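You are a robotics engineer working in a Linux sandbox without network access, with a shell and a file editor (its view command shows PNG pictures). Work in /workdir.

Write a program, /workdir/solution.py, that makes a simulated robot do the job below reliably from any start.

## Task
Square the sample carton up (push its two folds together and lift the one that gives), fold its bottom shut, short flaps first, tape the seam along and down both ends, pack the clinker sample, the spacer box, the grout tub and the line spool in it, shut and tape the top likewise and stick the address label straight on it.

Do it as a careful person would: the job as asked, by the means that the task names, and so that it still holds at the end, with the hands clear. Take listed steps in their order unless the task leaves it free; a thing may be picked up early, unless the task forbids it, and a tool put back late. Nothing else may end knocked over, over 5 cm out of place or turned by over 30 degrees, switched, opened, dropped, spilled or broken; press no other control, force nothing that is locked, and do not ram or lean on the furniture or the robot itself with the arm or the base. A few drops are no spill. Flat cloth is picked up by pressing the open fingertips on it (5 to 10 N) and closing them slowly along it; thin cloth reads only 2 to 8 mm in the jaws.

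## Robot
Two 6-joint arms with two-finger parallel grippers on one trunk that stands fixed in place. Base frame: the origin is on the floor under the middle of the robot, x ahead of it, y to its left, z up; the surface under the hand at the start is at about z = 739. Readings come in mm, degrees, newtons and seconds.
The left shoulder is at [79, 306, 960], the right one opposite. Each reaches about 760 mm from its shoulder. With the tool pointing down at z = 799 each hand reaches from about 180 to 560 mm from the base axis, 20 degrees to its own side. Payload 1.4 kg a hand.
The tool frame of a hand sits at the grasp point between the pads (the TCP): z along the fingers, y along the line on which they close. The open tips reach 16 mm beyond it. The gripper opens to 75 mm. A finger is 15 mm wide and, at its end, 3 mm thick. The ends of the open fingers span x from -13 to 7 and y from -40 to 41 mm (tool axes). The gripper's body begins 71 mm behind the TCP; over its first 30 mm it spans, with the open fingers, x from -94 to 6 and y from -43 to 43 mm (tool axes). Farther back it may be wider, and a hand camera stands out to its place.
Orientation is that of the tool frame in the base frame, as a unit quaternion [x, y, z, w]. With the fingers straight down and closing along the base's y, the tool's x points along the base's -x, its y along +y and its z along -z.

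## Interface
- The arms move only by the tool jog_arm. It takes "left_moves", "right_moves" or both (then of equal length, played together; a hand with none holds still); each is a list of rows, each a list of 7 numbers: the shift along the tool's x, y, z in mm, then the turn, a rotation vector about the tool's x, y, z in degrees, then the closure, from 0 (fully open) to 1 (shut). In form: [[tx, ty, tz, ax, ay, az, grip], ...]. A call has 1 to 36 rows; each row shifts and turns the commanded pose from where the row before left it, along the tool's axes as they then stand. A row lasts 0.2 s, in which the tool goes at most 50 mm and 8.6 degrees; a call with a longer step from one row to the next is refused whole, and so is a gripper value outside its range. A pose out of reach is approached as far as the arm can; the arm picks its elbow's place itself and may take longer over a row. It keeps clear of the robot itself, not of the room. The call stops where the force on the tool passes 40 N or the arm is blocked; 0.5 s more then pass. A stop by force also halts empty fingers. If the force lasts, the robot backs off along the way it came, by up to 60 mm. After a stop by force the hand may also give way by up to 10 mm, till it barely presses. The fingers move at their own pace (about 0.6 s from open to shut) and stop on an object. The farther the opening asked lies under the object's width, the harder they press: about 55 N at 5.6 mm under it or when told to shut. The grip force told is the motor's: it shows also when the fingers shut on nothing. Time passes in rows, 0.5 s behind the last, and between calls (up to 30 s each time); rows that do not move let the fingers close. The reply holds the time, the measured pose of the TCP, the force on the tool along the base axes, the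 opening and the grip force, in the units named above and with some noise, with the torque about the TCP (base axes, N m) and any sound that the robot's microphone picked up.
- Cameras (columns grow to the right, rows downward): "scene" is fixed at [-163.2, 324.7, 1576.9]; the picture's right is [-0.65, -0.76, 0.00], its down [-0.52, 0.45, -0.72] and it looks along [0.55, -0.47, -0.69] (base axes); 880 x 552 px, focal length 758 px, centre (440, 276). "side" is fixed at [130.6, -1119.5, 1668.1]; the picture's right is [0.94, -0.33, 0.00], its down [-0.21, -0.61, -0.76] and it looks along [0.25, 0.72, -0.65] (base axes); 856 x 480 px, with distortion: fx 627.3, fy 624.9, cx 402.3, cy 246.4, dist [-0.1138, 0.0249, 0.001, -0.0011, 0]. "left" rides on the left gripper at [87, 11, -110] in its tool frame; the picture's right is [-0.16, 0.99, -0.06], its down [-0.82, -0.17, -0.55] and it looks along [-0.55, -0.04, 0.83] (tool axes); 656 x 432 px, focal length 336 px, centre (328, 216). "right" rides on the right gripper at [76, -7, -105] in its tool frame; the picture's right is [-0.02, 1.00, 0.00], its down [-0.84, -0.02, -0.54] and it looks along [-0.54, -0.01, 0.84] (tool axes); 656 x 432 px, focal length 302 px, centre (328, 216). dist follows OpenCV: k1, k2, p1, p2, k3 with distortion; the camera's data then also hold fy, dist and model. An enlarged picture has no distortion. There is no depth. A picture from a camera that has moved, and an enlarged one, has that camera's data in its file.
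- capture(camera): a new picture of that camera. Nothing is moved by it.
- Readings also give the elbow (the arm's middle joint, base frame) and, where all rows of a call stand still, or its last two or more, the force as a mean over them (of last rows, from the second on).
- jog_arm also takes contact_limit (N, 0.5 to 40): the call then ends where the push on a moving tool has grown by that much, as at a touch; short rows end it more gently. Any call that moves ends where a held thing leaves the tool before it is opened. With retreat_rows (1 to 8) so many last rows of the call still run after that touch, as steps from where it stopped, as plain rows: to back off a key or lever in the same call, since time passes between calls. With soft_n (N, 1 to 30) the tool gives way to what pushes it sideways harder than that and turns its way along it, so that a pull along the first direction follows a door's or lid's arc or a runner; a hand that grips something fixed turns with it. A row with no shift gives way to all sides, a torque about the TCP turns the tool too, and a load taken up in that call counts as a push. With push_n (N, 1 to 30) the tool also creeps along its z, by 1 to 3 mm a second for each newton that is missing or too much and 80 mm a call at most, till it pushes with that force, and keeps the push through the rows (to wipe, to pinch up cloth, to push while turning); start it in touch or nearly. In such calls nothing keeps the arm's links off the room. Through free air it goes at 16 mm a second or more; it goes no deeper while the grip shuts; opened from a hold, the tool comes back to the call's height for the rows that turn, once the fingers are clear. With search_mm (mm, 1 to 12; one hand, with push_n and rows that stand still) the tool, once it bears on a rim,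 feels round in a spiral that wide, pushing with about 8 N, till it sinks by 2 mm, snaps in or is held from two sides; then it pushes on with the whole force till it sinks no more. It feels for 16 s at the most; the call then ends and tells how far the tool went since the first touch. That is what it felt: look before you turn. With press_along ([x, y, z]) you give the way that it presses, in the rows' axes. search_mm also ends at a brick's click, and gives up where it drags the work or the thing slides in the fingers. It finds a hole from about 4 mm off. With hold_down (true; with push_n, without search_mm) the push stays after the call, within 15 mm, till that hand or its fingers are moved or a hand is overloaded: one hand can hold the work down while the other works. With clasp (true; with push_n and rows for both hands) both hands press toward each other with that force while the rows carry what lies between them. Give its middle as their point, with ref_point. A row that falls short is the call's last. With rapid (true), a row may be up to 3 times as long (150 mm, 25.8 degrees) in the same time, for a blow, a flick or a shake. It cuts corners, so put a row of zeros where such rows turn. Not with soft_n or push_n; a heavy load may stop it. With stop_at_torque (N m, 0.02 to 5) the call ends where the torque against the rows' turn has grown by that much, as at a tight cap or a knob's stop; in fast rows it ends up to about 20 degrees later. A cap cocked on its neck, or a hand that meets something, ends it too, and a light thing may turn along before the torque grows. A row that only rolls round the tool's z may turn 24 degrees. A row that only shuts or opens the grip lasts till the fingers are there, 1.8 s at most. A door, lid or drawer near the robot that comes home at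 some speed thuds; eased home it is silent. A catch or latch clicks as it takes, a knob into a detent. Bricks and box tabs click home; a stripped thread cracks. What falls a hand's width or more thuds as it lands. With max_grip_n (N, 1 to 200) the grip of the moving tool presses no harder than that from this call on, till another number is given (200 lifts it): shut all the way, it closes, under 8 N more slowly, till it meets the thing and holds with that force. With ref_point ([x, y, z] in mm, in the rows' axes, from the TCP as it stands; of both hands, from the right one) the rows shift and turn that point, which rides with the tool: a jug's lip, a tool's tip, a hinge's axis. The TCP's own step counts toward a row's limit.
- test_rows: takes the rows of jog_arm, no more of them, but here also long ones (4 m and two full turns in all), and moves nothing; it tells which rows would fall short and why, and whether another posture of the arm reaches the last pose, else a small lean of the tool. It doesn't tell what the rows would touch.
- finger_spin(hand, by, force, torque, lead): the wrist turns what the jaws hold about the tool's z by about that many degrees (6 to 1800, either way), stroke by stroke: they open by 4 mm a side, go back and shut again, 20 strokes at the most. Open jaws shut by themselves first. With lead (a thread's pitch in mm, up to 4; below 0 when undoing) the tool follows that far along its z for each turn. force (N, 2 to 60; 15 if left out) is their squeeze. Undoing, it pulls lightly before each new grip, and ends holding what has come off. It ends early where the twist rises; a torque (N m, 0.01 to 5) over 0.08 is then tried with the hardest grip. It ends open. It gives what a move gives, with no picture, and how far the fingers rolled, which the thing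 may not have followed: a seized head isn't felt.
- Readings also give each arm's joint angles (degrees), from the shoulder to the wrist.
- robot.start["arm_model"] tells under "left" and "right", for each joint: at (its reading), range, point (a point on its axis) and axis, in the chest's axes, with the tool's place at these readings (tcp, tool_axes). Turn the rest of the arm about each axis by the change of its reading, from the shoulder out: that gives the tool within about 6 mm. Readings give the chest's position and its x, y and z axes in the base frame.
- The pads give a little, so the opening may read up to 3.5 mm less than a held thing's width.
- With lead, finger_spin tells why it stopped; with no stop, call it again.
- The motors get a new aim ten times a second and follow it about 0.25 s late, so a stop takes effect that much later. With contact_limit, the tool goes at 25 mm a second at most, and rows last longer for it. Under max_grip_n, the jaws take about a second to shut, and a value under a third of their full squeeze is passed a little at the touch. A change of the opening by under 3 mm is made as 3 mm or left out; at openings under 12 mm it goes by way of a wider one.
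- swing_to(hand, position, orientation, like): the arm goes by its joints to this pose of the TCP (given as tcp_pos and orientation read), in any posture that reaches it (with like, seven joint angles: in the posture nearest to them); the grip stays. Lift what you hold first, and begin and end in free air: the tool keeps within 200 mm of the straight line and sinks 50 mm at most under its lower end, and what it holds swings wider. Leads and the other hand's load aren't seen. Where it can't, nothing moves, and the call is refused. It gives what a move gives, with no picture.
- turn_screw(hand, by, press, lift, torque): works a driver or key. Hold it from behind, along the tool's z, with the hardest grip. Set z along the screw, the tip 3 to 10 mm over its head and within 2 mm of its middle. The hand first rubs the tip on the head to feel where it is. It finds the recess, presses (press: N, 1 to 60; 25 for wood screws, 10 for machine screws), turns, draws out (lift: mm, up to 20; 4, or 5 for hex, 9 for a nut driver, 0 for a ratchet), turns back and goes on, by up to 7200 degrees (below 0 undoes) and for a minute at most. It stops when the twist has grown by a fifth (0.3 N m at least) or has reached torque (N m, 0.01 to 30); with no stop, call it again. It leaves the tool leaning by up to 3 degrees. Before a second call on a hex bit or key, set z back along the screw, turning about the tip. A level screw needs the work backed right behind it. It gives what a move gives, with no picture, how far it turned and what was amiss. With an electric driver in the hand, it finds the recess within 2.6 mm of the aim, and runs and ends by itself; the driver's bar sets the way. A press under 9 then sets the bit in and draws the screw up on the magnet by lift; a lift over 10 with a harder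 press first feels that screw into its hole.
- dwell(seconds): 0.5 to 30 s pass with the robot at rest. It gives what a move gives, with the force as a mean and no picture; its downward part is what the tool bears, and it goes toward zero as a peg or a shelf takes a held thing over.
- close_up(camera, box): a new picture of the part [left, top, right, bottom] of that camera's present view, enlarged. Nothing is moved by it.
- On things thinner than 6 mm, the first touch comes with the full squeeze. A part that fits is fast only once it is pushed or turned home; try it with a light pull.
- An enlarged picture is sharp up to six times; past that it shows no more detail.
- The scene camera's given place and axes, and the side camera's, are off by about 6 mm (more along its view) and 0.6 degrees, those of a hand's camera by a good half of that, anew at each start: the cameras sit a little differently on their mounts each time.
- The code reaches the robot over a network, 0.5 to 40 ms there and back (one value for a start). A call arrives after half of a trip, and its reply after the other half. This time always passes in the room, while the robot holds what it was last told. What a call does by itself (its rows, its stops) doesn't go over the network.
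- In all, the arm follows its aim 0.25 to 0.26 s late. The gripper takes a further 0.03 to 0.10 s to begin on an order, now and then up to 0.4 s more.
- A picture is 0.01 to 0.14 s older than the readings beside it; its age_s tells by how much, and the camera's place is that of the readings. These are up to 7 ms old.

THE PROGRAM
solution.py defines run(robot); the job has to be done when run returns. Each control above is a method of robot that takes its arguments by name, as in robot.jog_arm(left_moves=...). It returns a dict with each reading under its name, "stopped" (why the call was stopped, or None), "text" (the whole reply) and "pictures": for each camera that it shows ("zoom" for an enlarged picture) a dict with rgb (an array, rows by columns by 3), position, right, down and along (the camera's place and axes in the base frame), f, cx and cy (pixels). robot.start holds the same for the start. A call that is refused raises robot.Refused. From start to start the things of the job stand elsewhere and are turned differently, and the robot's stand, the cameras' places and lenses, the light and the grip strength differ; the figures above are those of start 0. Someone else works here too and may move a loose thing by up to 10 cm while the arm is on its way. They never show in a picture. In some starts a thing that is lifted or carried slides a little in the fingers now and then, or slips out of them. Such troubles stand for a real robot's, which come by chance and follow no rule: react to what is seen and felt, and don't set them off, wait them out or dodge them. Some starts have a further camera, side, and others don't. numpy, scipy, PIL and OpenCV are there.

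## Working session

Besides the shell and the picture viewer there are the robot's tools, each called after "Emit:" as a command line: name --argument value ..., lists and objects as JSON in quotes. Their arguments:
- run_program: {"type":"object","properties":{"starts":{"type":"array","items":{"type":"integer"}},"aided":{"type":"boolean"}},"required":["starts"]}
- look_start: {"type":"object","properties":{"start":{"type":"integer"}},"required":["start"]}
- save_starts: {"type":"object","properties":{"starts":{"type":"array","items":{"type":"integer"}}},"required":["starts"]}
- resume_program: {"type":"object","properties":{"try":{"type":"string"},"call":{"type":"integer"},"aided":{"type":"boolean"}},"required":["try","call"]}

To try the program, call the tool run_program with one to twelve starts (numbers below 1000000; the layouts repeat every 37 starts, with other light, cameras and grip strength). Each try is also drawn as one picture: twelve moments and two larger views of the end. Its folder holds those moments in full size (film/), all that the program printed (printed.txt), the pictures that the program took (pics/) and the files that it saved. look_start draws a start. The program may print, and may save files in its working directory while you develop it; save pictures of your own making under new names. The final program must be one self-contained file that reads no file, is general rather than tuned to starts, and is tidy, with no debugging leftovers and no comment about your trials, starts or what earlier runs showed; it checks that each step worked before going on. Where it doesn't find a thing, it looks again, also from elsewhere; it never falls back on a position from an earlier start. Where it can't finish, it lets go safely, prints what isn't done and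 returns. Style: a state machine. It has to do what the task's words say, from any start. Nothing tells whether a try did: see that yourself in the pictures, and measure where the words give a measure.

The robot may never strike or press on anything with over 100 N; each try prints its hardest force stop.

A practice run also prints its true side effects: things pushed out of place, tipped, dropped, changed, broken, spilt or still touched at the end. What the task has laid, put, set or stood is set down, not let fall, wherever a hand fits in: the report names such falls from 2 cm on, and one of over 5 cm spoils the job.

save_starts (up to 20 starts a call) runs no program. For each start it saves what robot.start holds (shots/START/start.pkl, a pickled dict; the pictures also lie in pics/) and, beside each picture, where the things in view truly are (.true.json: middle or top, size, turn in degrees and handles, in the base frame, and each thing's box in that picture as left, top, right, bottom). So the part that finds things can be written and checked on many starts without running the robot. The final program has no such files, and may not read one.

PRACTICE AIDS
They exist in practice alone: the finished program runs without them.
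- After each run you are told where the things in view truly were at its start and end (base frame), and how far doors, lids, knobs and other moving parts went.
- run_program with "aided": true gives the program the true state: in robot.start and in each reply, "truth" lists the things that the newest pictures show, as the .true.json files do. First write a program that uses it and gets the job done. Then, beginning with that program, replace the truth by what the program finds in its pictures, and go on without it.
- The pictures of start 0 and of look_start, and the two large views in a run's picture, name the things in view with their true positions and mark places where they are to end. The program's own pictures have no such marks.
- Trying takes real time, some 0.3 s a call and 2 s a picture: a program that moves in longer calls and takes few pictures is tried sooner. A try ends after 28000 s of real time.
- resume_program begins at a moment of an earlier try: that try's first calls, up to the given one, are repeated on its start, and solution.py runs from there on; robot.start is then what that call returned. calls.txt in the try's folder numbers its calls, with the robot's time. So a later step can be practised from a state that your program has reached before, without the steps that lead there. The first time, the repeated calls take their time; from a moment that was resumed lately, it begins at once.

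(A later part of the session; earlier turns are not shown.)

```bash
cd /workdir && cat src/a_base.py src/b_arm.py src/d_rig.py
```

```text
import collections
import contextlib
import functools
import itertools
import math

import cv2
import numpy as np
from scipy import ndimage, sparse, spatial
from scipy.spatial.transform import Rotation

X, Y, Z = np.eye(3)
SIDES = ("left", "right")
BENCH_HEIGHT = 739.0
CARTON, GUN, FEEDER = "sample carton", "tape gun", "label feeder"


class Trouble(Exception):
    """A step did not work out."""


class Hindrance(Trouble):
    """The robot would not get through some rows, so they were not begun."""


def best_of(options, score, enough):
    """The first option that scores well enough, else the best one, with its score."""
    best, top = None, -math.inf
    for option in options:
        value = score(option)
        if value > top:
            best, top = option, value
        if value >= enough:
            break
    return best, top


def choose(options, score, purpose, enough=15.0, least=-3.0):
    best, top = best_of(options, score, enough)
    if top < least:
        raise Trouble(f"there is no room to {purpose}")
    return best


# ---------------------------------------------------------------- geometry

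def vec(*values):
    return np.array(values, float)


def norm(v):
    return float(np.linalg.norm(v))


def unit(v):
    v = np.asarray(v, float)
    return v / np.linalg.norm(v, axis=-1, keepdims=True)


def wrap(angle, period=360.0):
    return (angle + period / 2) % period - period / 2


def sin(angle):
    return math.sin(math.radians(angle))


def cos(angle):
    return math.cos(math.radians(angle))


def atan2(y, x):
    return math.degrees(math.atan2(y, x))


def heading(v):
    return atan2(v[1], v[0])


def rot(turn):
    """Rotation matrix of a rotation vector in degrees."""
    return cv2.Rodrigues(np.radians(np.asarray(turn, float)))[0]


def turn_of(matrix):
    """Rotation vector in degrees of a rotation matrix or pose."""
    return Rotation.from_matrix(matrix[:3, :3]).as_rotvec(degrees=True)


def pose(position=(0, 0, 0), axes=None):
    out = np.eye(4)
    out[:3, 3] = position
    if axes is not None:
        out[:3, :3] = axes[:3, :3]
    return out


def inverse(frame):
    return pose(-frame[:3, :3].T @ frame[:3, 3], frame[:3, :3].T)


def apply(frame, points):
    return np.asarray(points, float) @ frame[:3, :3].T + frame[:3, 3]


def shifted(frame, by):
    """The pose moved along the axes that it is given in."""
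    return pose(frame[:3, 3] + by, frame)


def about(point, turn):
    """The motion that turns by a rotation vector about a point."""
    point, matrix = np.asarray(point, float), rot(turn)
    return pose(point - matrix @ point, matrix)


def axes_zx(z, x):
    """Axes with the given z and with x as near to the given one as can be."""
    z = unit(z)
    y = unit(np.cross(z, x))
    return np.column_stack([np.cross(y, z), y, z])


def blend(a, b, share):
    turn = turn_of(a[:3, :3].T @ b[:3, :3])
    return pose(a[:3, 3] + share * (b[:3, 3] - a[:3, 3]), a[:3, :3] @ rot(share * turn))


def gap(a, b):
    """Distance and angle between two poses."""
    return norm(a[:3, 3] - b[:3, 3]), norm(turn_of(a[:3, :3].T @ b[:3, :3]))


def pointing(yaw, pitch=0.0, roll=0.0):
    """Tool axes: fingers down, then raised by pitch toward the heading yaw, rolled about themselves."""
    return rot(yaw * Z) @ rot(-pitch * Y) @ np.diag([-1.0, 1.0, -1.0]) @ rot(roll * Z)


# ---------------------------------------------------------------- arm model

class Chain:
    """Kinematics of one arm: a turntable, three parallel pitch joints, a wrist yaw and a roll."""

    USED = [0, 1, 3, 4, 5, 6]
    STIFFNESS = vec(78, 75, 75, 9.5, 9.5, 9.5)
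    MASS = vec(0, 1.47, 0.98, 0.47, 0.4, 0.7)

    def __init__(self, model, chest):
        self.base = np.eye(4)
        self.at = np.array(model["at"])[self.USED]
        self.range = np.array(model["range"])[self.USED]
        self.point = np.array(model["point"])[self.USED] + chest
        self.axis = unit(np.array(model["axis"])[self.USED])
        self.tool = pose(np.array(model["tcp"]) + chest,
                         Rotation.from_matrix(np.array(model["tool_axes"]).T).as_matrix())
        upright = vec(0, 0, 90, 90, 90, 0)
        links = self.links(upright)
        self.tool = links[-1] @ self.tool
        self.point = np.array([apply(link, p) for link, p in zip(links, self.point)])
        self.axis = np.array([link[:3, :3] @ a for link, a in zip(links, self.axis)])
        self.at = upright
        self.foot = self.point[0]
        wrist = vec(self.point[5][0], self.foot[1], self.point[4][2])
        self.wrist_in_tool = apply(inverse(self.tool), wrist)
        self.wrist_drop = self.point[3][2] - wrist[2]
        upper, fore = self.point[2] - self.point[1], self.point[3] - self.point[2]
        self.upper, self.fore = norm(upper), norm(fore)
        self.fore_lean = atan2(fore[0], fore[2])
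        self.sense = np.sign([self.axis[0][2], self.axis[4][0], self.axis[5][2]])
        self.centre = np.array([self.foot, self.point[1] + upper / 2, self.point[2] + fore / 2,
                                wrist + vec(30, 0, 15), wrist, apply(self.tool, (-36, 0, -95))])

    def links(self, joints):
        """The motion of each link from the reference posture, for one posture or a stack of them."""
        change = np.radians(np.asarray(joints) - self.at)
        out, total = [], self.base
        for k, (point, axis) in enumerate(zip(self.point, self.axis)):
            twist = np.zeros((4, 4))
            twist[:3, :3] = [[0, -axis[2], axis[1]], [axis[2], 0, -axis[0]], [-axis[1], axis[0], 0]]
            twist[:3, 3] = -twist[:3, :3] @ point
            angle = change[..., k, None, None]
            total = total @ (np.eye(4) + np.sin(angle) * twist + (1 - np.cos(angle)) * (twist @ twist))
            out.append(total)
        return out

    def forward(self, joints):
        return self.links(joints)[-1] @ self.tool

    def skeleton(self, joints):
        """The joints' axes, a point on each and the links' centres of mass."""
        links = np.array(self.links(joints))
        turned = [np.einsum("kij,kj->ki", links[:, :3, :3], v) for v in (self.axis, self.point, self.centre)]
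        return turned[0], turned[1] + links[:, :3, 3], turned[2] + links[:, :3, 3]

    def droop(self, joints):
        """Degrees by which the arm's own weight turns each joint beyond its reading, through flex and play."""
        axes, points, centres = self.skeleton(joints)
        outward = np.triu(np.tile(self.MASS, (6, 1)))
        torques = np.cross(outward @ centres - outward.sum(1, keepdims=True) * points, axes)[:, 2] * 0.00981
        return vec(0, 0.05, 0.05, 0.3, 0.3, 0.3) * torques + vec(0, 0, 0, 0.13, 0.13, 0.13) * np.tanh(torques / 0.05)

    def give(self, joints, point, force):
        """Degrees by which the soft joints stay behind their command while a point of the hand exerts a force."""
        axes, points, _ = self.skeleton(joints)
        return np.degrees(np.cross(axes, point - points) @ force / 1000 / self.STIFFNESS)

    def solve(self, tool):
        """Joint angles for a tool pose, and the degrees left to the nearest limit (below 0: out of reach)."""
        tool = inverse(self.base) @ tool
        wrist = apply(tool, self.wrist_in_tool)
        yaw = heading(wrist - self.foot)
        c, s = cos(yaw), sin(yaw)
        m = np.array([[c, s, 0], [-s, c, 0], [0, 0, 1]]) @ tool[:3, :3] @ self.tool[:3, :3].T
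        side = math.degrees(math.asin(max(-1.0, min(1.0, -m[1, 2]))))
        pitch, roll = atan2(m[0, 2], m[2, 2]), atan2(m[1, 0], m[1, 1])
        out = math.hypot(*(wrist - self.foot)[:2]) - (self.point[1][0] - self.foot[0]) + self.wrist_drop * sin(pitch)
        up = wrist[2] - self.point[1][2] + self.wrist_drop * cos(pitch)
        span = math.hypot(out, up)
        beyond = max(0.0, span - self.upper - self.fore)
        bend = (span ** 2 - self.upper ** 2 - self.fore ** 2) / (2 * self.upper * self.fore)
        bend = math.degrees(math.acos(max(-1.0, min(1.0, bend))))
        shoulder = atan2(out, up) - atan2(self.fore * sin(bend), self.upper + self.fore * cos(bend))
        elbow = bend - self.fore_lean
        joints = self.at + vec(yaw * self.sense[0], shoulder, elbow, pitch - shoulder - elbow,
                               side * self.sense[1], roll * self.sense[2])
        spare = min((joints - self.range[:, 0]).min(), (self.range[:, 1] - joints).min(), bend - 12 - beyond)
        return joints, float(spare)

    def balls(self, joints, hand):
        """The hand's balls (given in the tool frame), the wrist and the arm as balls in the base frame."""
        links = self.links(joints)
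        motor = apply(self.tool, self.wrist_in_tool) + 60 * X
        parts = [(links[5] @ self.tool, hand),
                 (links[3], string_of_balls(motor, self.point[3], 30, 3)),
                 (links[2], string_of_balls(self.point[3], self.point[2] + (10, -36, 62), 33, 8)),
                 (links[1], string_of_balls(self.point[2], (self.point[1] + self.point[2]) / 2, 45, 3))]
        return np.concatenate([carried(link, balls) for link, balls in parts], axis=-2)


def string_of_balls(start, end, radius, count):
    return np.array([(*p, radius) for p in np.linspace(start, end, count)])


def carried(frame, balls):
    """Balls (x, y, z, radius) moved by a pose or by each of a stack of poses."""
    centres = balls[:, :3] @ np.swapaxes(frame[..., :3, :3], -1, -2) + frame[..., None, :3, 3]
    return np.concatenate([centres, np.broadcast_to(balls[:, 3:], (*centres.shape[:-1], 1))], axis=-1)


@functools.lru_cache(maxsize=None)
def hand_balls(width):
    """Motor, palm and fingers as balls in the tool frame."""
    balls = [(-44, 0, z, 31) for z in (-115, -145, -175)]
    balls += [(x, y, -78, 14) for x in (-80, -44, -8) for y in (-32, 0, 32)]
    for way in (-1, 1):
        for back in (0, 0.25, 0.5, 0.75, 1):
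            radius = 2 + 10 * back
            balls += [(x, way * (width / 2 + radius), 14 - 68 * back, radius)
                      for x in np.linspace(-11 - 71 * back, 7 - radius, 2 + int(2 * back))]
    return np.array(balls, float)


class Block:
    """A box, or a cylinder along its frame's z."""

    def __init__(self, frame, size, colour=None):
        """The size of a box has three numbers, that of a cylinder two."""
        self.frame, self.size, self.colour = frame, size, colour
        self.half = vec(size[0], size[-2], size[-1]) / 2
        self.rounding = self.half[0] if len(size) == 2 else 0.0

    def moved(self, motion):
        return Block(motion @ self.frame, self.size, self.colour)

    def distance(self, points):
        out = np.abs((points - self.frame[:3, 3]) @ self.frame[:3, :3]) - self.half
        x, y, z = out[..., 0] + self.rounding, out[..., 1] + self.rounding, out[..., 2]
        side = np.hypot(np.maximum(x, 0), np.maximum(y, 0)) + np.minimum(np.maximum(x, y), 0) - self.rounding
        return np.hypot(np.maximum(side, 0), np.maximum(z, 0)) + np.minimum(np.maximum(side, z), 0)

    def hides(self, points, eye):
        """Which of the points it hides from the eye."""
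        back = inverse(self.frame)
        eye, half = apply(back, eye), self.half - 0.4
        way = apply(back, points) - eye + 1e-9
        enter, leave = np.sort([(-half - eye) / way, (half - eye) / way], axis=0)
        if self.rounding:
            square, middle = (way[:, :2] ** 2).sum(1), -way[:, :2] @ eye[:2]
            chord = np.sqrt(np.maximum(middle ** 2 - square * (eye[:2] @ eye[:2] - half[0] ** 2), 0))
            enter[:, :2], leave[:, :2] = ((middle - chord) / square)[:, None], ((middle + chord) / square)[:, None]
        return np.maximum(enter.max(1), 0) < np.minimum(leave.min(1), 1)


def trunk(base):
    return [Block(base @ pose((-40, 0, 430)), (400, 1200, 860)),
            *(Block(base @ pose((62, y, 900)), (150, 230)) for y in (-300, 300))]


def block_clearance(balls, blocks):
    return np.min([(block.distance(balls[..., :3]) - balls[..., 3]).min(axis=-1) for block in blocks], axis=0)


def ball_clearance(balls, others):
    a, b = balls[..., :3], others[:, :3]
    square = (a ** 2).sum(-1)[..., None] + (b ** 2).sum(-1) - 2 * a @ b.T
    return (np.sqrt(np.maximum(square, 0)) - balls[..., 3:] - others[:, 3]).min(axis=(-1, -2))


def route(chain, start, goal, clearance, margin):
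    """Postures of a free way between two postures, by up to two stations; None where none is found."""
    lever = vec(7, 7, 6, 4, 3, 2)
    ends = clearance(np.array([start, goal])) - 2

    def length(a, b):
        return np.linalg.norm((a - b) * lever, axis=-1)

    def leg(a, b):
        return np.linspace(a, b, int(length(a, b) / 20) + 2)[1:]

    def free(postures):
        near = [room + margin / 200 * length(postures, end) for room, end in zip(ends, (start, goal))]
        return clearance(postures) >= np.minimum(margin, np.minimum(*near))

    if free(leg(start, goal)).all():
        return leg(start, goal)
    random = np.random.default_rng(0)
    low, high = chain.range[:, 0] + 5, chain.range[:, 1] - 5
    low[2] = 28
    for count in (150, 700):
        stations = start + np.clip(random.uniform(-0.5, 1.5, (count, 1)), 0, 1) * (goal - start)
        stations += (random.normal(0, 20, (count, 6)) - vec(0, 12, 0, 0, 0, 0)) * random.uniform(0.2, 1.5, (count, 1))
        stations = np.clip(stations, low, high)
        stations = stations[free(stations)]
        first = [s for s in stations if free(leg(start, s)).all()]
        last = [s for s in stations if free(leg(s, goal)).all()]
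        pairs = sorted(itertools.product(first, last), key=lambda p: length(start, p[0]) + length(*p) + length(p[1], goal))
        for a, b in pairs[:60] + pairs[60::max(1, len(pairs) // 400)]:
            if free(leg(a, b)).all():
                return np.vstack([leg(start, a), leg(a, b), leg(b, goal)])
    return None


# ---------------------------------------------------------------- motion

Aim = collections.namedtuple("Aim", "tool give")


def as_aim(target):
    return target if isinstance(target, Aim) else Aim(target, np.zeros(6))


def whole(legs):
    return [aim for leg in legs.values() for aim in leg]


class Hand:
    """One arm. Its targets are true tool poses, or aims that also exert a force."""

    FRICTION = vec(0.15, 0.3, 0.22, 0.2, 0.27, 0.25)

    def __init__(self, rig, side, start):
        self.rig, self.side, self.way = rig, side, 1 if side == "left" else -1
        self.model, self.chain = (Chain(start["arm_model"][side], vec(*start["chest position"])) for _ in range(2))
        self.chain.base = pose(-BENCH_HEIGHT * Z)
        self.take(start)
        self.camera = inverse(self.read) @ camera_pose(start["pictures"][side])
        self.mount = np.eye(4)
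        self.jaws = self.width
        self.load, self.weight, self.load_centre = np.zeros((0, 4)), 0.0, np.zeros(3)
        self.start_from_here()

    def take(self, reply):
        self.read = pose(reply[self.side + "_tcp_pos"], Rotation.from_quat(reply[self.side + "_orientation"]).as_matrix())
        self.joints = np.array(reply[self.side + "_joint angles"])[Chain.USED]
        self.force = np.array(reply.get(self.side + "_mean force", reply[self.side + "_wrist_force"]))
        self.width = reply[self.side + "_gripper_width"]

    def start_from_here(self):
        self.command, self.aim, self.lead = self.read, Aim(self.tool, -self.sag(self.tool)), np.zeros(6)

    def carry(self, balls=(), weight=0.0, centre=(0, 0, 0)):
        """Tell what the hand holds: its balls, its weight and where that acts, in the tool frame."""
        tool, give = self.aim.tool, self.aim.give + self.sag(self.aim.tool)
        self.load, self.weight, self.load_centre = np.reshape(balls, (-1, 4)), weight, centre
        self.aim = Aim(tool, give - self.sag(tool))

    def sag(self, tool):
        return self.pushing(tool, apply(tool, self.load_centre), self.weight * Z).give if self.weight else np.zeros(6)

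    @property
    def other(self):
        return self.rig.right if self is self.rig.left else self.rig.left

    @property
    def tool(self):
        """Where the tool truly is."""
        return self.chain.forward(self.joints + self.chain.droop(self.joints))

    def bearing(self, point):
        """The heading from the arm's foot to a point."""
        return heading(point - apply(self.chain.base, self.chain.foot))

    def shape(self, width=None):
        lens = self.camera[:3, 3] - 7 * self.camera[:3, 2]
        width = max(self.width, self.jaws) if width is None else width
        return np.vstack([[(*lens, 17)], string_of_balls(lens, vec(5, 0, -115), 7, 8)[2:], hand_balls(round(width)), self.load])

    def body(self):
        return self.chain.balls(self.joints, self.shape())

    def pushing(self, tool, point, force):
        return Aim(tool, self.chain.give(self.chain.solve(tool)[0], point, force))

    def lag(self, spot, way):
        """How far a spot of the hand stays behind its aim along a way, and the force that would take it there."""
        point = apply(self.aim.tool, spot)
        distance = (point - apply(self.tool, spot)) @ way
        return distance, distance / (1000 * np.radians(self.pushing(self.aim.tool, point, way).give) ** 2 @ Chain.STIFFNESS)

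    def readings_for(self, tool):
        joints, spare = self.chain.solve(tool)
        if spare < -8:
            raise Trouble(f"the {self.side} hand cannot reach {tool[:3, 3].round()}")
        return joints - self.chain.droop(joints)

    def command_for(self, joints, aim):
        low, high = self.model.range.T
        joints = joints + aim.give + self.sag(aim.tool)
        return self.model.forward(np.clip(joints, np.maximum(low + 1, vec(-180, -180, 22, -180, 0, -180)), high - 1))

    def rows_to(self, aim, count):
        """Rows (command, aim, lead) to an aim; each joint is led on by as much as its friction holds it back."""
        start, out = self.aim, []
        before = self.readings_for(start.tool)
        for share in np.linspace(0, 1, count + 1)[1:]:
            self.aim = Aim(blend(start.tool, aim.tool, share), start.give + share * (aim.give - start.give))
            joints = self.readings_for(self.aim.tool)
            self.lead = np.clip(self.lead + joints - before,
                                np.minimum(self.lead, -self.FRICTION), np.maximum(self.lead, self.FRICTION))
            out.append((self.command_for(joints + self.lead, self.aim), self.aim, self.lead))
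            before = joints
        return out

    def steps(self, commands):
        """The robot's rows that lead through these commands."""
        steps = [inverse(a) @ b for a, b in zip([self.command, *commands], commands)]
        return [np.round([*step[:3, 3], *turn_of(step), np.clip(1 - self.jaws / 75, 0, 1)], 7).tolist() for step in steps]

    def move(self, *targets, **how):
        return self.rig.move({self: targets}, **how)

    def settle(self):
        """In free air, take out the error that friction has left."""
        for gain in (1.0, 0.8):
            error = gap(self.tool, self.aim.tool)[0]
            if error < 1.8:
                break
            self.lead = self.lead + gain * min(1, 10 / error) * (self.readings_for(self.aim.tool) - self.joints)
            self.move(self.aim, hold=1)

    def grip(self, width, force=200.0, hold=1):
        self.jaws = width
        return self.move(self.aim, hold=hold, max_grip_n=force)

    def clearance(self, joints, blocks=None, width=None):
        """Room around the arm in one posture or a stack of them."""
        balls = self.chain.balls(joints, self.shape(width))
        return np.minimum(block_clearance(balls, self.rig.obstacles() if blocks is None else blocks),
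                          block_clearance(balls[..., :-3, :], trunk(self.chain.base)) - 15)

    def margin(self, targets, blocks=None, width=None):
        """How well the arm can take all these poses: its least room in mm, a degree to a joint's end counting as 3."""
        postures, least = [], math.inf
        for target in targets:
            joints, spare = self.chain.solve(as_aim(target).tool)
            if spare < 0:
                return spare - 100
            postures.append(joints)
            least = min(least, 3 * spare)
        return min(least, self.clearance(np.array(postures), blocks, width).min())

    def choose(self, ways, purpose, width=0, beside=()):
        """The first way (name of a leg: its targets) of working on the carton that the arm can take well.

        Beside are targets that the other hand has to go through while this one presses.
        """
        blocks = self.rig.obstacles("backdrop", CARTON)

        def score(legs):
            margin = self.margin(whole(legs), blocks, width)
            if beside and margin > -3:
                margin = min(margin, ball_clearance(self.sweep(legs["press"], width), self.other.sweep(beside)) - 4)
            if beside and margin > -3 and self.rig.arms_meet(self, legs["press"][-1:], beside):
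                margin = -math.inf
            return margin

        return choose(ways, score, purpose)

    def sweep(self, targets, width=None):
        """The balls that the arm fills at all of these targets."""
        return np.vstack(self.chain.balls([self.chain.solve(as_aim(target).tool)[0] for target in targets], self.shape(width)))

    def free_room(self, berth, joints):
        """Room around the arm, with so many times the berth given to the other one."""
        return np.minimum(self.clearance(joints), ball_clearance(self.chain.balls(joints, self.shape()), self.other.body()) / berth)

    def travel(self, target, jaws=None, step=35.0):
        """Go to a pose round all known obstacles; a swing on the spot then rids the command of the rows' summed errors."""
        tool = as_aim(target).tool
        if jaws is not None:
            self.jaws = jaws
        self.lead = np.clip(self.lead, -self.FRICTION, self.FRICTION)
        for margin, berth in ((30, 1.8), (30, 3), (12, 3.5), (12, 7), (12, 1)):
            ends = (self.chain.solve(end)[0] for end in (self.aim.tool, tool))
            way = route(self.chain, *ends, functools.partial(self.free_room, berth), margin)
            if way is not None:
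                with contextlib.suppress(Hindrance):
                    self.move(*self.chain.forward(way[:-1]), tool, step=step)
                    break
        else:
            raise Trouble(f"the {self.side} hand finds no free way to {tool[:3, 3].round()}")
        with contextlib.suppress(Trouble):
            self.rig.call("swing_to", hand=self.side, position=self.command[:3, 3].tolist(),
                          orientation=Rotation.from_matrix(self.command[:3, :3]).as_quat().tolist(),
                          like=np.insert(self.joints, 2, 0).tolist())

    def reach(self, targets, jaws):
        """Travel to the first target and go on straight, coming to rest exactly on the last."""
        self.travel(targets[0], jaws)
        self.move(*targets[1:], step=12)
        self.settle()

    def leave(self, targets, step=12):
        """Draw back from the carton, and make sure that it does not come along."""
        self.move(*targets, step=step, hold=1)
        if gap(self.tool, self.aim.tool)[0] > 14:
            raise Trouble(f"the {self.side} hand is caught")

    def back_off(self):
        """Stop pressing, let go of a flap and draw back into free air."""
        self.move(self.tool, step=10)
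        if self.jaws == 0 and self.width > 1.2 and not len(self.load):
            self.grip(24, hold=2)
        ways = [shifted(self.aim.tool, up * Z - back * self.aim.tool[:3, 2])
                for back, up in ((60, 20), (45, 45), (0, 70), (60, 0), (25, 10), (0, 25))]
        if self.clearance(self.joints) < 25:
            self.move(choose(ways, lambda way: self.margin([way]), "draw back", least=-60), step=10)


class Rig:
    """Both arms, the cameras and the things (name: blocks) that the arms have to keep off."""

    def __init__(self, robot):
        self.robot = robot
        self.left, self.right = self.hands = [Hand(self, side, robot.start) for side in SIDES]
        self.fixed = {name: View(name, picture, shifted(camera_pose(picture), -BENCH_HEIGHT * Z), [])
                      for name, picture in robot.start["pictures"].items() if name not in SIDES}
        self.things = {}

    def obstacles(self, *but):
        return [block for name, blocks in self.things.items() if name not in but for block in blocks]

    def call(self, control, **arguments):
        try:
            reply = getattr(self.robot, control)(**arguments)
        except self.robot.Refused as refusal:
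            raise Trouble(f"{control} was refused: {refusal}") from None
        for hand in self.hands:
            if hand.side + "_tcp_pos" in reply:
                hand.take(reply)
        return reply

    def move(self, paths, step=35.0, turn=7.0, hold=0, **options):
        """Lead one hand or both (hand: targets) straight from target to target, in step; tell what was heard."""
        before = {hand: (hand.aim, hand.lead) for hand in paths}
        rows = {hand: [] for hand in paths}
        try:
            for targets in zip(*paths.values()):
                aims = dict(zip(paths, map(as_aim, targets)))
                gaps = [gap(*(hand.command_for(hand.readings_for(a.tool), a) for a in (hand.aim, aim)))
                        for hand, aim in aims.items()]
                count = max(1, *(math.ceil(max(way / step, angle / turn)) for way, angle in gaps))
                for hand, aim in aims.items():
                    rows[hand] += hand.rows_to(aim, count)
        finally:
            for hand in paths:
                hand.aim, hand.lead = before[hand]
        rows = {hand: part + part[-1:] * hold for hand, part in rows.items()}
        return "".join(self.jog({hand: part[first:first + 36] for hand, part in rows.items()}, options)
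                       for first in range(0, len(rows[hand]), 36))

    def arms_meet(self, hand, first, then):
        """Whether the arms would meet if a hand went through some targets and the other one then through its own."""
        paths = {hand: first + first[-1:] * len(then), hand.other: [hand.other.aim] * len(first) + then}
        moves = {hand.side + "_moves": hand.steps([hand.command_for(hand.readings_for(aim.tool), aim) for aim in path])
                 for hand, path in paths.items()}
        return "other arm" in self.call("test_rows", **moves)["text"]

    def jog(self, rows, options):
        moves = {hand.side + "_moves": hand.steps([row[0] for row in part]) for hand, part in rows.items()}
        verdict = self.call("test_rows", **moves)["text"]
        if "fall short" in verdict:
            raise Hindrance(verdict)
        reply = self.call("jog_arm", **moves, **options)
        stop = reply["stopped"] or next((key for key in reply if "out of reach" in key), None)
        for hand, part in rows.items():
            hand.command, hand.aim, hand.lead = part[-1]
            if stop:
                hand.start_from_here()
        if stop:
            raise Trouble(stop)
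        return str(reply.get("heard", ""))

    def view_of(self, camera, picture):
        if camera in SIDES:
            hand = self.hands[SIDES.index(camera)]
            correction = hand.tool @ hand.mount @ inverse(hand.model.forward(hand.joints))
        else:
            correction = self.fixed[camera].frame @ inverse(self.fixed[camera].told)
        return View(camera, picture, correction @ camera_pose(picture), [hand.body() for hand in self.hands])

    def see(self, camera):
        return self.view_of(camera, self.call("capture", camera=camera)["pictures"][camera])

    def close_ups(self, centre, radius):
        """Enlarged pictures of a ball of space from the fixed cameras."""
        views = []
        for camera, whole in self.fixed.items():
            middle, reach, size = whole.project(centre), radius / whole.scale(centre), whole.rgb.shape[1::-1]
            box = np.clip([middle - reach, middle + reach], 0, size).astype(int)
            if (box[1] - box[0]).min() > max(16, 0.6 * reach):
                reply = self.call("close_up", camera=camera, box=box.ravel().tolist())
                views.append(self.view_of(camera, reply["pictures"]["zoom"]))
        return views
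```

```bash
cd /workdir && cat src/g_things.py src/i_scene.py; cat tmp/dry.txt
```

```text
# ---------------------------------------------------------------- the things

def placed(x, y, yaw, z=0.0):
    return pose((x, y, z), rot(yaw * Z))


def cuboid(colour, x, y, yaw, length, width, height):
    return [Block(placed(x, y, yaw, height / 2), (length, width, height), colour)]


def drum(colour, core, share, x, y, yaw, diameter, height):
    """A cylinder whose top shows a smaller circle."""
    return [Block(placed(x, y, yaw, height / 2), (diameter, height), colour),
            Block(placed(x, y, yaw, height - 1), (share * diameter, 2), core)]


HANDLE, ROLLER = vec(-128, -28, 0), vec(106, -59, 0)


def tape_gun(x, y, yaw, upright):
    """The gun on its side or upright, by the middle of its roll; x points from the handle toward the head."""
    frame = placed(x, y, yaw, 58) @ pose(axes=rot(-6 * Y) @ rot(90 * X)) if upright else placed(x, y, yaw, 29)
    return [Block(frame, (108, 48), "orange"), Block(frame, (75, 50), "red"),
            Block(frame @ pose(HANDLE), (120, 19, 30), "red"), Block(frame @ pose(ROLLER), (24, 52), "dark")]


def handle_turns(place, views):
    """The gun's round roll fits at any turn; these are its places with about the turn at which the views show its red handle."""
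    def redness(yaw):
        roll, _, handle, _ = tape_gun(*place[:2], yaw, place[3])
        points = apply(handle.frame, np.outer(range(-50, 51, 10), X)) + np.outer((-40, 0, 40), rot(yaw * Z)[:, 1])[:, None]
        total = 0.0
        for view in views:
            rgb = view.colours(points)
            redder = np.clip(vec(-1, 2, -1) @ contrasts(rgb)[..., 1], 0, 1)
            total += np.mean(redder * (likeness(rgb[1], "red") > 0.15) * in_sight(view, points[1], [roll]))
        return total

    turn = max(range(-180, 180, 4), key=lambda turn: redness(place[2] + turn) if turn else 0.4 + 1.5 * redness(place[2]))
    return [(*place[:2], wrap(place[2] + turn + more), place[3]) for more in range(-10, 11, 5) if turn or not more]


def gun_balls():
    """The gun as balls in its own frame."""
    return np.vstack([[(27 * cos(a), 27 * sin(a), 0, 29) for a in range(0, 360, 45)],
                      string_of_balls(HANDLE - 48 * X, HANDLE + 48 * X, 14, 5),
                      string_of_balls(ROLLER - 16 * Z, ROLLER + 16 * Z, 12, 3), [(72, -36, 0, 22)]])


def feeder(x, y, yaw):
    """The label feeder, by the middle of its label; x points from the label's free end into the feeder."""
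    return [Block(placed(x, y, yaw, 75), (115, 77, 1), "white"),
            Block(placed(x, y, yaw, 37) @ pose(30 * X), (109, 118, 74), "dark")]


def bench_edge(x, y, yaw):
    return [Block(placed(x, y, yaw), (1, 900, 1))]


LEFT, RIGHT, FRONT, BACK = range(4)


class Carton:
    """The carton's shape. Its frame sits in the middle of the tube: z to the end in work, y to the left wall.

    Flaps are listed left, right, front, back; 0 degrees is in line with the wall and 90 is shut.
    """

    def __init__(self, x, y, yaw, lying, sealed, corner=90.0, flaps=(0, 0, 0, 0)):
        self.place, self.lying, self.sealed, self.corner, self.flaps = vec(x, y, yaw), lying, sealed, corner, vec(*flaps)
        self.across = vec(sin(corner), -cos(corner), 0)
        if lying:
            self.frame = placed(x, y, yaw, 4) @ pose(axes=rot(-90 * Y)) @ pose(80 * self.across)
        else:
            self.frame = placed(x, y, yaw, 54.5 if sealed else 130.5)

    def moved(self, place):
        return Carton(*place, self.lying, self.sealed, self.corner, self.flaps)

    def wall(self, k):
        """The frame in the middle of a wall: x outward, z as the carton's."""
        side = vec(-self.across[1], self.across[0], 0)
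        middle, outward = ((110 * Y, side), (-110 * Y, -side), (-80 * self.across, -X), (80 * self.across, X))[k]
        return self.frame @ pose(middle + 2 * outward, axes_zx(Z, outward))

    def flap(self, k, angle, end=1):
        length, hinge = (154, 46.5) if k < 2 else (214, 50.5)
        return Block(self.wall(k) @ pose((-2, 0, end * hinge), rot(-end * angle * Y)) @ pose((2, 0, end * 40)), (4, length, 80))

    def blocks(self):
        """The flaps in work, the walls, and the other flaps unless it stands on them shut."""
        return ([self.flap(k, angle) for k, angle in enumerate(self.flaps)]
                + [Block(self.wall(k), (4, 160, 93) if k < 2 else (4, 220, 101)) for k in range(4)]
                + [self.flap(k, 90 * self.sealed, -1) for k in range(4) if self.lying or not self.sealed])


def flat_carton(x, y, yaw):
    return Carton(x, y, yaw, True, False, 2).blocks()


def on_its_side(sizes):
    return sizes[[0, 2, 1]]


Kind = collections.namedtuple("Kind", "shape sizes yaws tipped", defaults=(None,))
HALF_TURN = range(0, 180, 10)
KINDS = {
    "sample carton": Kind(flat_carton, (), range(-60, 61, 2)),
    "label feeder": Kind(feeder, (), range(-48, 49, 6)),
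    "tape gun": Kind(tape_gun, (0,), range(-180, 180, 3), lambda upright: 1 - upright),
    "spare roll": Kind(functools.partial(drum, "orange", None, 0.74), (103, 49), [0]),
    "crayon pack": Kind(functools.partial(cuboid, "yellow"), (151, 60, 22), HALF_TURN),
    "grout tub": Kind(functools.partial(drum, "blue", "blue", 0.82), (54, 38), [0]),
    "line spool": Kind(functools.partial(drum, None, "orange", 0.8), (52, 37), [0]),
    "spacer box": Kind(functools.partial(cuboid, "green"), (80, 48, 35), HALF_TURN, on_its_side),
    "clinker sample": Kind(functools.partial(cuboid, "brick"), (115, 52, 25), HALF_TURN, on_its_side),
}


# ---------------------------------------------------------------- the scene

LINE_OF_SIGHT = unit((-0.3, 0, 0.95))


class Scene:
    """Where the things are, as last seen, and the ways to look at them."""

    def __init__(self, rig):
        self.rig, self.places, self.views = rig, {}, []
        self.carton = self.edge = None

    def note(self, name, place, floor=0.0):
        self.places[name] = vec(*place)
        self.rig.things[name] = [block.moved(pose(floor * Z)) for block in KINDS[name].shape(*place)]
        if name == CARTON:
            self.carton = Carton(*place, True, False, 2)

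    def note_carton(self, carton):
        self.carton, self.rig.things[CARTON] = carton, carton.blocks()

    def survey(self):
        """Look over the bench from many sides, calibrate on these views and find the bench in them."""
        rig, views, postures = self.rig, [], []
        rig.things = {"unseen": [Block(pose((600, 0, -39)), (900, 2000, 340)), Block(pose((820, 0, 111)), (400, 2000, 500))]}
        rig.right.travel(rig.right.chain.forward(vec(*SURVEY["right"][-1])), 0)
        for hand in rig.hands:
            for joints in SURVEY[hand.side]:
                hand.travel(hand.chain.forward(vec(*joints)), 0)
                hand.move(hand.aim)
                views.append(rig.see(hand.side))
                postures.append([rig.left.joints, rig.right.joints])
        for y in (130, -200, -530):
            views += rig.close_ups(vec(480, y, 0), 270)
        calibrate(rig, views, postures + postures[-1:] * (len(views) - len(postures)))
        self.edge = placed(*scan(bench_edge, (), np.arange(-14, 14, 0.5), views,
                                 lambda grid: (abs(grid[..., 1] + 200) < 3) & (grid[..., 0] < 430))[0])
        self.note_bench()
        return views

    def note_bench(self):
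        """The bench counts as a little lower than it is; a slanted wall stands for all that is at its back."""
        backdrop = self.edge @ pose((400, 0, 0), rot(35 * Y)) @ pose((100, 0, 150))
        self.rig.things = {"bench": [Block(self.edge @ pose((400, 0, -60)), (800, 2000, 100))],
                           "backdrop": [Block(backdrop, (200, 2000, 400))]}

    def clear_of(self, points, *but):
        """How far each point is from the nearest known thing on the bench."""
        blocks = self.rig.obstacles("bench", "backdrop", *but)
        return np.min([np.full(points.shape[:-1], 999.0), *(block.distance(points) for block in blocks)], axis=0)

    def find(self, name, views, radius=math.inf, least=0.35):
        """Look for a thing within a radius of its last place, also tipped over; tell whether it was found."""
        kind, last = KINDS[name], self.places.get(name)
        sizes = kind.sizes if last is None else last[3:]
        spread = [4, 4, 0.7 * np.ptp(kind.yaws[:2]), *(0.06 * (last is None) * size for size in sizes)]
        others = self.rig.obstacles("bench", "backdrop", name)

        def allowed(grid):
            coarse = self.clear_of(grid[::4, ::4] * (1, 1, 0) + 20 * Z, name) > 5
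            near = True if last is None else np.linalg.norm(grid[..., :2] - last[:2], axis=-1) < radius
            return cv2.resize(np.uint8(coarse), grid.shape[1::-1]) * near * (apply(inverse(self.edge), grid)[..., 0] > 0)

        def fitted(*guess):
            middle = vec(*guess[:2], 20)
            nearest = sorted((view for view in views if view.frames(middle)), key=lambda view: view.scale(middle))[:6]
            guesses = handle_turns(fit(kind.shape, guess, (9, 9, 3, 0), nearest, others)[0], nearest) if name == GUN else [guess]
            return max((fit(kind.shape, guess, spread, nearest, others) for guess in guesses), key=lambda result: result[1])

        def fits():
            if last is not None:
                yield fitted(*last)
            for form in (sizes,) if last is None or not kind.tipped else (sizes, kind.tipped(sizes)):
                yield from (fitted(*spot, *form) for spot in scan(kind.shape, form, kind.yaws, views, allowed))

        def merit(result):
            return result[1] - 0.05 * (last is not None and any(result[0][3:] != sizes))

        best, quality = best_of(fits(), merit, math.inf if last is None else 0.45)
        self.quality = quality
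        if quality > least:
            self.note(name, best[0])
        return quality > least

    def review(self, names):
        """Note which of these things new pictures plainly show elsewhere; tell whether there are any."""
        views, moved = self.glance(vec(450, -170, 20), 400), False
        for name in names:
            last, carton = self.places[name], self.carton
            if self.find(name, views, 130, 0.42) and norm(self.places[name][:2] - last[:2]) > 9:
                moved = True
            else:
                self.note(name, last)
                self.carton = carton
        return moved

    def viewpoint(self, hand, point, distance, turn=0, pitch=15):
        """A free pose from which the hand's camera looks at a point."""
        bearing = hand.bearing(point) + turn
        poses = (pose(point, pointing(bearing + aside, pitch + up)) @ pose(-hand.camera[:3, 3] - far * distance * LINE_OF_SIGHT)
                 for far in (1, 1.3, 0.85) for aside in (0, -25, 25, -50, 50) for up in (0, 15, -15, 30))
        return choose(poses, lambda tool: min(hand.margin([tool]), ball_clearance(hand.sweep([tool]), hand.other.body())),
                      "look at the work", enough=30, least=10)

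    def look(self, hand, point, *stance):
        hand.travel(self.viewpoint(hand, point, *stance))
        hand.move(hand.aim)
        return self.rig.see(hand.side)

    def locate(self, name, hand):
        """Find a thing again, first from where the hand is and then from elsewhere; tell how far it has moved."""
        last = self.places.get(name, vec(460, 300 * hand.way - 100))
        middle = vec(*last[:2], 20)
        views = [self.rig.see(hand.side), *self.rig.close_ups(middle, 250)]
        for turn, radius in ((0, 130), (35, 160), (-35, 250), (None, math.inf)):
            if self.find(name, views, radius):
                return norm(self.places[name][:2] - last[:2])
            if turn is not None:
                views.append(self.look(hand, middle, 380, turn))
        raise Trouble(f"the {name} is not to be seen")

    def miss(self, name, hand):
        """How far (x, y) a thing seems off its place to a hand's camera, which shares the arm's errors with the fingers."""
        place = self.places[name]
        spot, quality = fit(lambda x, y: KINDS[name].shape(x, y, *place[2:]), place[:2], (4, 4), [self.rig.see(hand.side)],
                            self.rig.obstacles("bench", "backdrop", name))
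        print('  miss', name, hand.side, I((spot - place[:2]) @ hand.tool[:2, :2]), 'q%.2f' % quality)
        return (spot - place[:2]) * (quality > 0.45)

    def glance(self, centre, radius):
        """New pictures from where the hands are and from the fixed cameras."""
        return [*(self.rig.see(side) for side in SIDES), *self.rig.close_ups(centre, radius)]

    def track(self, shift=6.0, turn=2.5, corner=0.0, flaps=0.0, unknown=(), rivals=()):
        """Correct the carton's state by new pictures and tell whether it was found.

        The numbers tell how unsure each part of the state is; unknown flaps may stand at any angle;
        rivals are quite other states that it may be in.
        """
        self.views = self.glance(self.carton.frame[:3, 3], 260)
        spread = vec(shift, shift, turn, corner, flaps, flaps, flaps, flaps)
        cartons = [self.carton, *rivals]
        carton, quality = self.best_fit(cartons, spread)
        if quality < 0.38:
            offsets = itertools.product(range(-120, 121, 48), range(-120, 121, 48), (0, -20, 20))
            starts = (start.moved(start.place + offset) for offset, start in itertools.product(offsets, cartons))
            elsewhere = self.best_fit([self.best_fit(starts, (16, 16, 8, 0, 0, 0, 0, 0))[0]], spread)
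            if elsewhere[1] > quality + 0.07:
                carton, quality = elsewhere
        self.quality = quality
        if quality > 0.28:
            self.note_carton(carton)
            for k in unknown:
                self.expect({k: self.flap_angle(k)})
        return quality > 0.28

    def best_fit(self, cartons, spread):
        """Of some guesses at the carton, the one that can be fitted best to the last views, fitted, and how well."""
        others = self.rig.obstacles("bench", "backdrop", CARTON)

        def fitted(old):
            def carton_at(x, y, yaw, corner, *flaps):
                return Carton(x, y, yaw, old.lying, old.sealed, corner, flaps)

            state, quality = fit(lambda *state: carton_at(*state).blocks(), (*old.place, old.corner, *old.flaps), spread, self.views, others)
            return carton_at(*state), quality

        return max(map(fitted, cartons), key=lambda result: result[1])

    def flap_angle(self, k, benefit=0.08):
        """The angle at which a flap shows best; the expected one has the benefit of the doubt."""
        others = self.carton.blocks()
        del others[k]
        fits = (fit(lambda angle: [self.carton.flap(k, angle)], [start], [2], self.views, others) for start in range(-18, 91, 6))
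        return max((quality + benefit * (abs(angle - self.carton.flaps[k]) < 12), angle) for (angle,), quality in fits)[1]

    def contrast(self, spot, aside, outward):
        """How much a spot of the carton stands out from the card beside it in the last views that face it; None if unseen."""
        points = apply(self.carton.frame, np.outer((-1, 0, 1), aside)[:, None] + np.outer(range(-6, 7, 3), X) + spot)
        colours = [contrasts(view.colours(points)).mean(1) for view in self.views
                   if unit(apply(inverse(self.carton.frame), view.frame[:3, 3]) - spot) @ outward > (0.05 if outward[2] else 0.3)
                   and in_sight(view, points.reshape(-1, 3), self.rig.obstacles("bench", "backdrop")).all()]
        return max((min(norm(middle - one), norm(middle - other)) for one, middle, other in colours), default=None)

    def covered(self, spots, aside, outward=Z):
        """For each of the spots that is in sight, whether something other than card shows there."""
        return [value > 0.075 for value in (self.contrast(spot, aside, outward) for spot in spots) if value is not None]

    def tape_shows(self):
        """Whether the last views show tape along the seam, and whether on each end wall, as far as that is in sight."""
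        top = self.covered([(0, y, TOP + 2) for y in range(-90, 91, 30)], 45 * X)
        ends = (self.covered([(0, way * (END + 3), z) for z in (24, 30)], 45 * X, way * Y) for way in (1, -1))
        return 2 * sum(top) > len(top), *(any(end) or not end for end in ends)

    def label_shows(self):
        return any(self.covered([(x, y, TOP + 2) for x in (-40, -55) for y in (-20, 0, 20)], 85 * Y))

    def label_place(self, expected, spread):
        """The label's middle and turn (x, y, yaw) on the carton, if the last views show it near a pose, else None."""
        def blocks(*miss):
            return [Block(expected @ pose(miss[:3], rot(miss[3:])), (76, 114, 1))]

        miss, quality = fit(blocks, np.zeros(6), spread, self.views)
        seen_label(self, expected, miss, quality, blocks(*miss))
        return (*(inverse(self.carton.frame) @ blocks(*miss)[0].frame)[:2, 3], miss[5]) if quality > 0.3 else None

    def read_flaps(self):
        """Take the angles of all flaps from the last views; what lies under a folded flap is shut, and likely so under tape."""
        self.expect(dict.fromkeys(range(4), 90))
        front = self.flap_angle(FRONT, 0.15 * self.tape_shows()[0])
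        self.expect({FRONT: front, BACK: front})
        self.expect({BACK: self.flap_angle(BACK, 0.15 if front > 72 else 0.05)})
        for k in (LEFT, RIGHT) * int(self.carton.flaps[2:].max() < 22):
            self.expect({k: self.flap_angle(k, 0)})

    def expect(self, angles):
        """Take some flaps (number: angle) to stand otherwise."""
        old = self.carton
        self.note_carton(Carton(*old.place, old.lying, old.sealed, old.corner, [angles.get(*flap) for flap in enumerate(old.flaps)]))
```

```bash
cd /workdir && cat tmp/gt.sh tools/ed.py; cat src/j_squaring.py; sleep 400; cat tmp/dry.txt
```

```text
for p in "$@"; do echo "$p: $(python3 tmp/pk.py runs/097_start242 7 "job.scene.note(S.GUN,($p))" "dry.V=True" "del job.to_do[1:-1]" 2>&1 | tail -3 | tr '\n' ' ' | sed -E 's/(down|miss) [^A-Z]*//g; s/[0-9]+ (FOLD|HOLD|CHECK|REALIGN)\w* //g' | cut -c1-400)"; done
def sub(p,a,b,n=1):
    import glob
    p=glob.glob('/workdir/src/%s*.py'%p)[0] if '/' not in p else p
    s=open(p).read(); assert a in s,(p,a); open(p,'w').write(s.replace(a,b) if n==0 else s.replace(a,b,n))
def between(p,a,b,new):
    import glob
    p=glob.glob('/workdir/src/%s*.py'%p)[0] if '/' not in p else p
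    s=open(p).read(); i=s.index(a); j=s.index(b,i+1) if b else len(s); open(p,'w').write(s[:i]+new+s[j:])


# ---------------------------------------------------------------- squaring the carton up

OPENING = ((0, 2), (6, 2.8), (12, 3.7), (17, 4.5), (21, 6), (18, 9), (14, 14), (11, 22), (10, 32), (9, 44))  # newtons, degrees
PUSHES = ((0, 1), (-2, 1.1), (2, 1.1), (-1, 1.2), (1, 1.2))  # how much higher and harder each attempt pushes
RISING = ((10, 57), (10, 70), (12, 82), (14, 92))


def foremost(way, axes):
    """From the middle of the shut fingers' end to its corner or edge that faces the other hand."""
    return np.clip(100 * way * axes[0], (-10, -3, 0), (10, 3, 0))


@functools.lru_cache(maxsize=None)
def pokes(way):
    """Tool axes in which nothing but that corner or edge meets a fold, the plainest first."""
    flanks = np.array([(x, y, -12) for x in (-23, 10) for y in (-5, 5)])
    swings, leans = ((0, 25), (35, 48, 22, 62)) if way > 0 else ((0,), (-16,))
    options = [pointing(swing, lean, roll) @ rot(tilt * Y)
               for swing, tilt, lean, roll in itertools.product(swings, (0, -12, 12, -24, 24, -36, -48), leans, (-90, 90))]
    return [axes for axes in options if (way * (flanks - foremost(way, axes)) @ axes[0]).max() < -0.4]


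def fingertip(hand, frame, point, axes, force=(0, 0, 0)):
    """That corner or edge on a point, or as low over it as the bench allows; all is given in a frame."""
    spot = foremost(hand.way, axes)
    lowest = axes[2] @ spot + np.abs(axes[2]) @ (10, 3, 0) - 0.7
    return touching(hand, apply(frame, np.maximum(point, (-math.inf, -math.inf, lowest))), frame[:3, :3] @ axes,
                    frame[:3, :3] @ force, TIP + spot)


def fold_stop(hand, folds, axes, harder=1, start=2):
    """The left hand's legs in squaring: its tips stand against the left fold, at x = -110 of a frame."""
    def at(force=0, corner=2, x=0, up=0):
        push, on_bench = force * cos(0.88 * max(corner, start)), not up and axes[2] @ foremost(1, axes) > 1
        return fingertip(hand, folds, (x - 110, 0, up + 3), axes, (push, 0, -(3 + push / 5) * on_bench))

    return {"reach": [at(x=-7, up=80), at(x=-7, up=12), fingertip(hand, folds, (-117, 0, 0), axes, -3 * Z)],
            "aim": [at(up=1), at()],
            "open": [at(harder * force, corner) for force, corner in OPENING],
            "undo": [at(8, 22), at(8), at(), at(x=-8, up=8), at(x=-20, up=80)],
            "rise": [at(*stage) for stage in RISING],
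            "leave": [at(x=-8, up=8), at(x=-20, up=80)]}


def fold_push(hand, folds, axes, harder=1, start=2):
    """The right hand's legs in squaring: its tips press into the crease of the right fold and lead it up and over."""
    def at(force=0, corner=start, out=0, up=0):
        corner = max(corner, start * (out <= 0))
        slope = np.interp(corner, (0, 92, 110, 122), (0, 81, 81, 69))
        point = (110 + (160 + out) * cos(corner), 0, up + 3 + (160 + out) * sin(corner))
        return fingertip(hand, folds, point, axes, -force * vec(cos(slope), 0, sin(slope)))

    return {"reach": [at(0, 2, 14, 70), at(0, 2, 14, 8), fingertip(hand, folds, (284, 0, 0), axes, -3 * Z)],
            "aim": [at(0, corner, 14) for corner in np.linspace(2, start, 1 + int(start // 8))],
            "creep": [at(out=19), at(out=6)],
            "open": [at(harder * force, corner, -2) for force, corner in OPENING],
            "undo": [at(8, 22), at(8), at(), at(out=14, up=8), at(out=14, up=70)],
            "rise": [at(*stage) for stage in RISING],
            "over": [at(12, 100), at(8, 110), at(5, 122), at(5, 136)],
            "leave": [at(2, 122), at(1, 108), at(0, 94), at(0, 90, 0, 40)]}


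def dragging(hand, start, goal, spot, pitch):
    """A hand's legs in drawing the flat carton over the bench with the fingertips pressed on a spot of it."""
    def at(share, up=0, force=(0, 0, 0)):
        point = apply(blend(placed(*start), placed(*goal), share), (*spot, 10 + up))
        return touching(hand, point, pointing(hand.bearing(point), pitch), force, TIP + 10 * X)

    way = (at(1).tool - at(0).tool)[:3, 3]
    pull = 3 * way / max(norm(way), 25) - 7 * Z
    return {"reach": [at(0, 60), at(0), at(0, 0, -7 * Z)], "draw": [at(share, 0, pull) for share in (0, 0.5, 1)],
            "leave": [at(1, 0, -4 * Z), at(1), at(1, 60)]}


class Squaring:
    """A plan for opening the flat carton at a place: each hand's axes, the room that they have and the space that all takes."""

    def __init__(self, rig, place, loose):
        self.rig, self.loose = rig, loose
        self.place, self.folds = place, placed(*place[:2], place[2] - 90) @ pose(-5 * X)
        self.ways, self.axes = {rig.left: fold_stop, rig.right: fold_push}, {}
        fixed = rig.obstacles("backdrop", CARTON, GUN, *LOADS)
        self.space = np.vstack([outline(self.carton(corner).blocks(), 30) for corner in (2, 135)])
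        self.margin = block_clearance(self.space, rig.obstacles("bench", "backdrop", CARTON, GUN, *LOADS))
        for hand in rig.hands:
            if self.margin > -4:
                options = sorted(pokes(hand.way), key=lambda axes: -min(10, self.room_at_fold(hand, axes, fixed + loose)))
                self.axes[hand], margin = best_of(options, functools.partial(self.room, hand, fixed), 7)
                self.margin = min(self.margin, margin)
                self.space = np.vstack([self.space, hand.sweep(whole(self.legs(hand)), 0)])

    def allows_drawing(self, start):
        """Whether the carton can be drawn here and may end a little off; the space grows to cover that."""
        nearby = [Squaring(self.rig, self.place + vec(*miss), self.loose) for miss in ((8, 8, -2), (8, -8, 2))]
        way = [outline(flat_carton(*place), 30) for place in np.linspace(start, self.place, 5)[1:]]
        self.space = np.vstack([self.space, *way, *(plan.space for plan in nearby)])
        room = min(block_clearance(np.vstack(way), self.rig.things[FEEDER]), *(plan.margin for plan in nearby))
        return room > 2 and bool(self.drawing(start, GUN, *LOADS))

    def drawing(self, start, *but):
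        """Each hand's legs in drawing the carton here; one hand alone can shift it but not turn it."""
        blocks, (left, right) = self.rig.obstacles("backdrop", CARTON, *but), self.rig.hands
        teams = [{left: (80, 30), right: (-150, -210)}, {right: (-80, -110, -50)}]
        for team in teams[:1 + (abs(self.place[2] - start[2]) < 4)]:
            best = {hand: best_of((dragging(hand, start, self.place, (x, y), pitch)
                                   for pitch in (15, 30, 45, 58) for x in (0, -45, -105) for y in ys),
                                  lambda legs: hand.margin(whole(legs), blocks, 0), 8) for hand, ys in team.items()}
            if all(margin > 2 for _, margin in best.values()):
                return {hand: legs for hand, (legs, _) in best.items()}
        return {}

    def carton(self, corner):
        return Carton(*self.folds[:2, 3], self.place[2], True, False, corner)

    def legs(self, hand, offset=(0, 0, 0), harder=1, start=2):
        return self.ways[hand](hand, self.folds @ pose(offset), self.axes[hand], harder, start)

    def room_at_fold(self, hand, axes, blocks):
        return hand.margin([fingertip(hand, self.folds, (87 - 203 * hand.way, 0, 6), axes)], blocks, 0)

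    def room(self, hand, blocks, axes):
        margin = self.room_at_fold(hand, axes, blocks)
        if margin < -4:
            return margin
        legs = self.ways[hand](hand, self.folds, axes)
        body = hand.sweep(legs["rise"][-1:], 0)
        return min(hand.margin(whole(legs), blocks, 0), block_clearance(body[body[:, 3] > 8], self.carton(90).blocks()) + 7)
0 n512 42s W2 (54 26 -23) sq 0/35/-24 0/16/-24 R:gun/20 R:gun/0 R:tub R:spo [7] R:sam [3] R:box R:gun/0 R:gun/5
1 n574 39s W1 sq 0/35/12 0/16/-36 R:gun/0 R:gun/0 R:gun/0 R:tub L:spo R:spo L:sam [1] R:sam L:box [3] R:box R:gun/0 R:gun/0
2 n502 45s W0 (1 7 -26) sq 0/35/-24 0/16/-24 R:gun/10 R:tub [2] R:spo [4] R:sam L:box [1] R:box R:gun/10
3 n538 46s W0 (-28 -8 8) [2] L:box sq 0/35/-48 0/16/-12 R:gun/10 R:tub L:spo [7] R:spo L:sam [4] R:sam [3] R:box R:gun/10
4 n567 51s W0 (67 -16 -8) R:gun/0 sq 0/35/-36 0/16/0 R:gun/0 L:tub R:tub L:spo R:spo [4] R:sam L:box [5] R:box R:gun/0 R:gun/0
5 n567 62s W0 (3 -42 0) R:box (3 -22 10) sq 0/35/-24 0/16/0 R:gun/0 R:gun/0 R:tub L:spo [6] R:spo [4] R:sam L:box [1] R:box R:gun/0 R:gun/0
6 n582 68s W0 (-9 -24 3) R:tub R:gun/0 sq 0/35/0 0/16/-24 R:gun/0 R:gun/0 R:tub L:spo [2] R:spo [4] R:sam L:box [3] R:box R:gun/0 R:gun/0
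7 n531 58s W2 (-1 -12 5) sq 0/35/0 0/16/-24 R:gun/25 R:gun/0 R:tub L:spo [6] R:spo [1] R:sam [0] R:box R:gun/0 R:gun/0
8 n509 47s W0 sq 0/35/-48 0/16/-12 L:tub R:gun/0 [7] R:tub [2] R:spo L:sam [4] R:sam [1] R:box R:gun/0
9 n519 52s W0 sq 25/62/-48 0/16/-12 L:box R:gun/0 R:gun/0 [7] R:tub [1] R:spo [4] R:sam [0] R:box R:gun/0 R:gun/0
10 n566 49s W0 (13 -23 18) sq 25/48/0 0/16/-12 R:gun/0 R:gun/0 L:tub R:tub L:spo R:spo L:sam [4] R:sam [1] R:box R:gun/0 R:gun/0
11 n570 42s W2 (-33 7 5) L:sam [5] R:box sq 25/48/-36 0/16/0 R:gun/0 R:gun/0 R:tub R:spo [4] R:sam L:box [2] R:box R:gun/0 R:gun/0
12 n529 44s W0 (40 -67 0) sq 0/35/-12 0/16/0 R:gun/0 R:gun/0 R:tub [1] R:spo [2] R:sam L:box [0] R:box R:gun/0 R:gun/0
13 n523 34s W0 sq 0/35/0 0/16/-36 R:gun/0 R:gun/0 R:tub [7] R:spo [4] R:sam L:box [3] R:box R:gun/0 R:gun/0
14 n535 36s W0 sq 0/35/0 0/16/-24 L:sam R:gun/0 R:gun/0 R:tub [1] R:spo [4] R:sam L:box [0] R:box R:gun/0 R:gun/0
15 n534 59s W0 (-9 -54 0) R:gun/15 sq 0/48/24 0/16/-36 R:gun/5 R:tub [7] R:spo L:sam [4] R:sam [2] R:box R:gun/5 R:gun/5
16 n550 69s W0 (-28 -17 0) L:box R:gun/0 sq 25/48/-36 0/16/-12 R:gun/0 R:tub L:spo R:spo [4] R:sam [3] R:box R:gun/0 R:gun/0
17 n576 60s W1 (4 -41 0) L:box (-16 -21 0) sq 25/48/-36 0/16/0 R:gun/0 [0] R:tub R:tub L:spo [7] R:spo L:sam [1] R:sam L:box [2] R:box R:gun/0
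```

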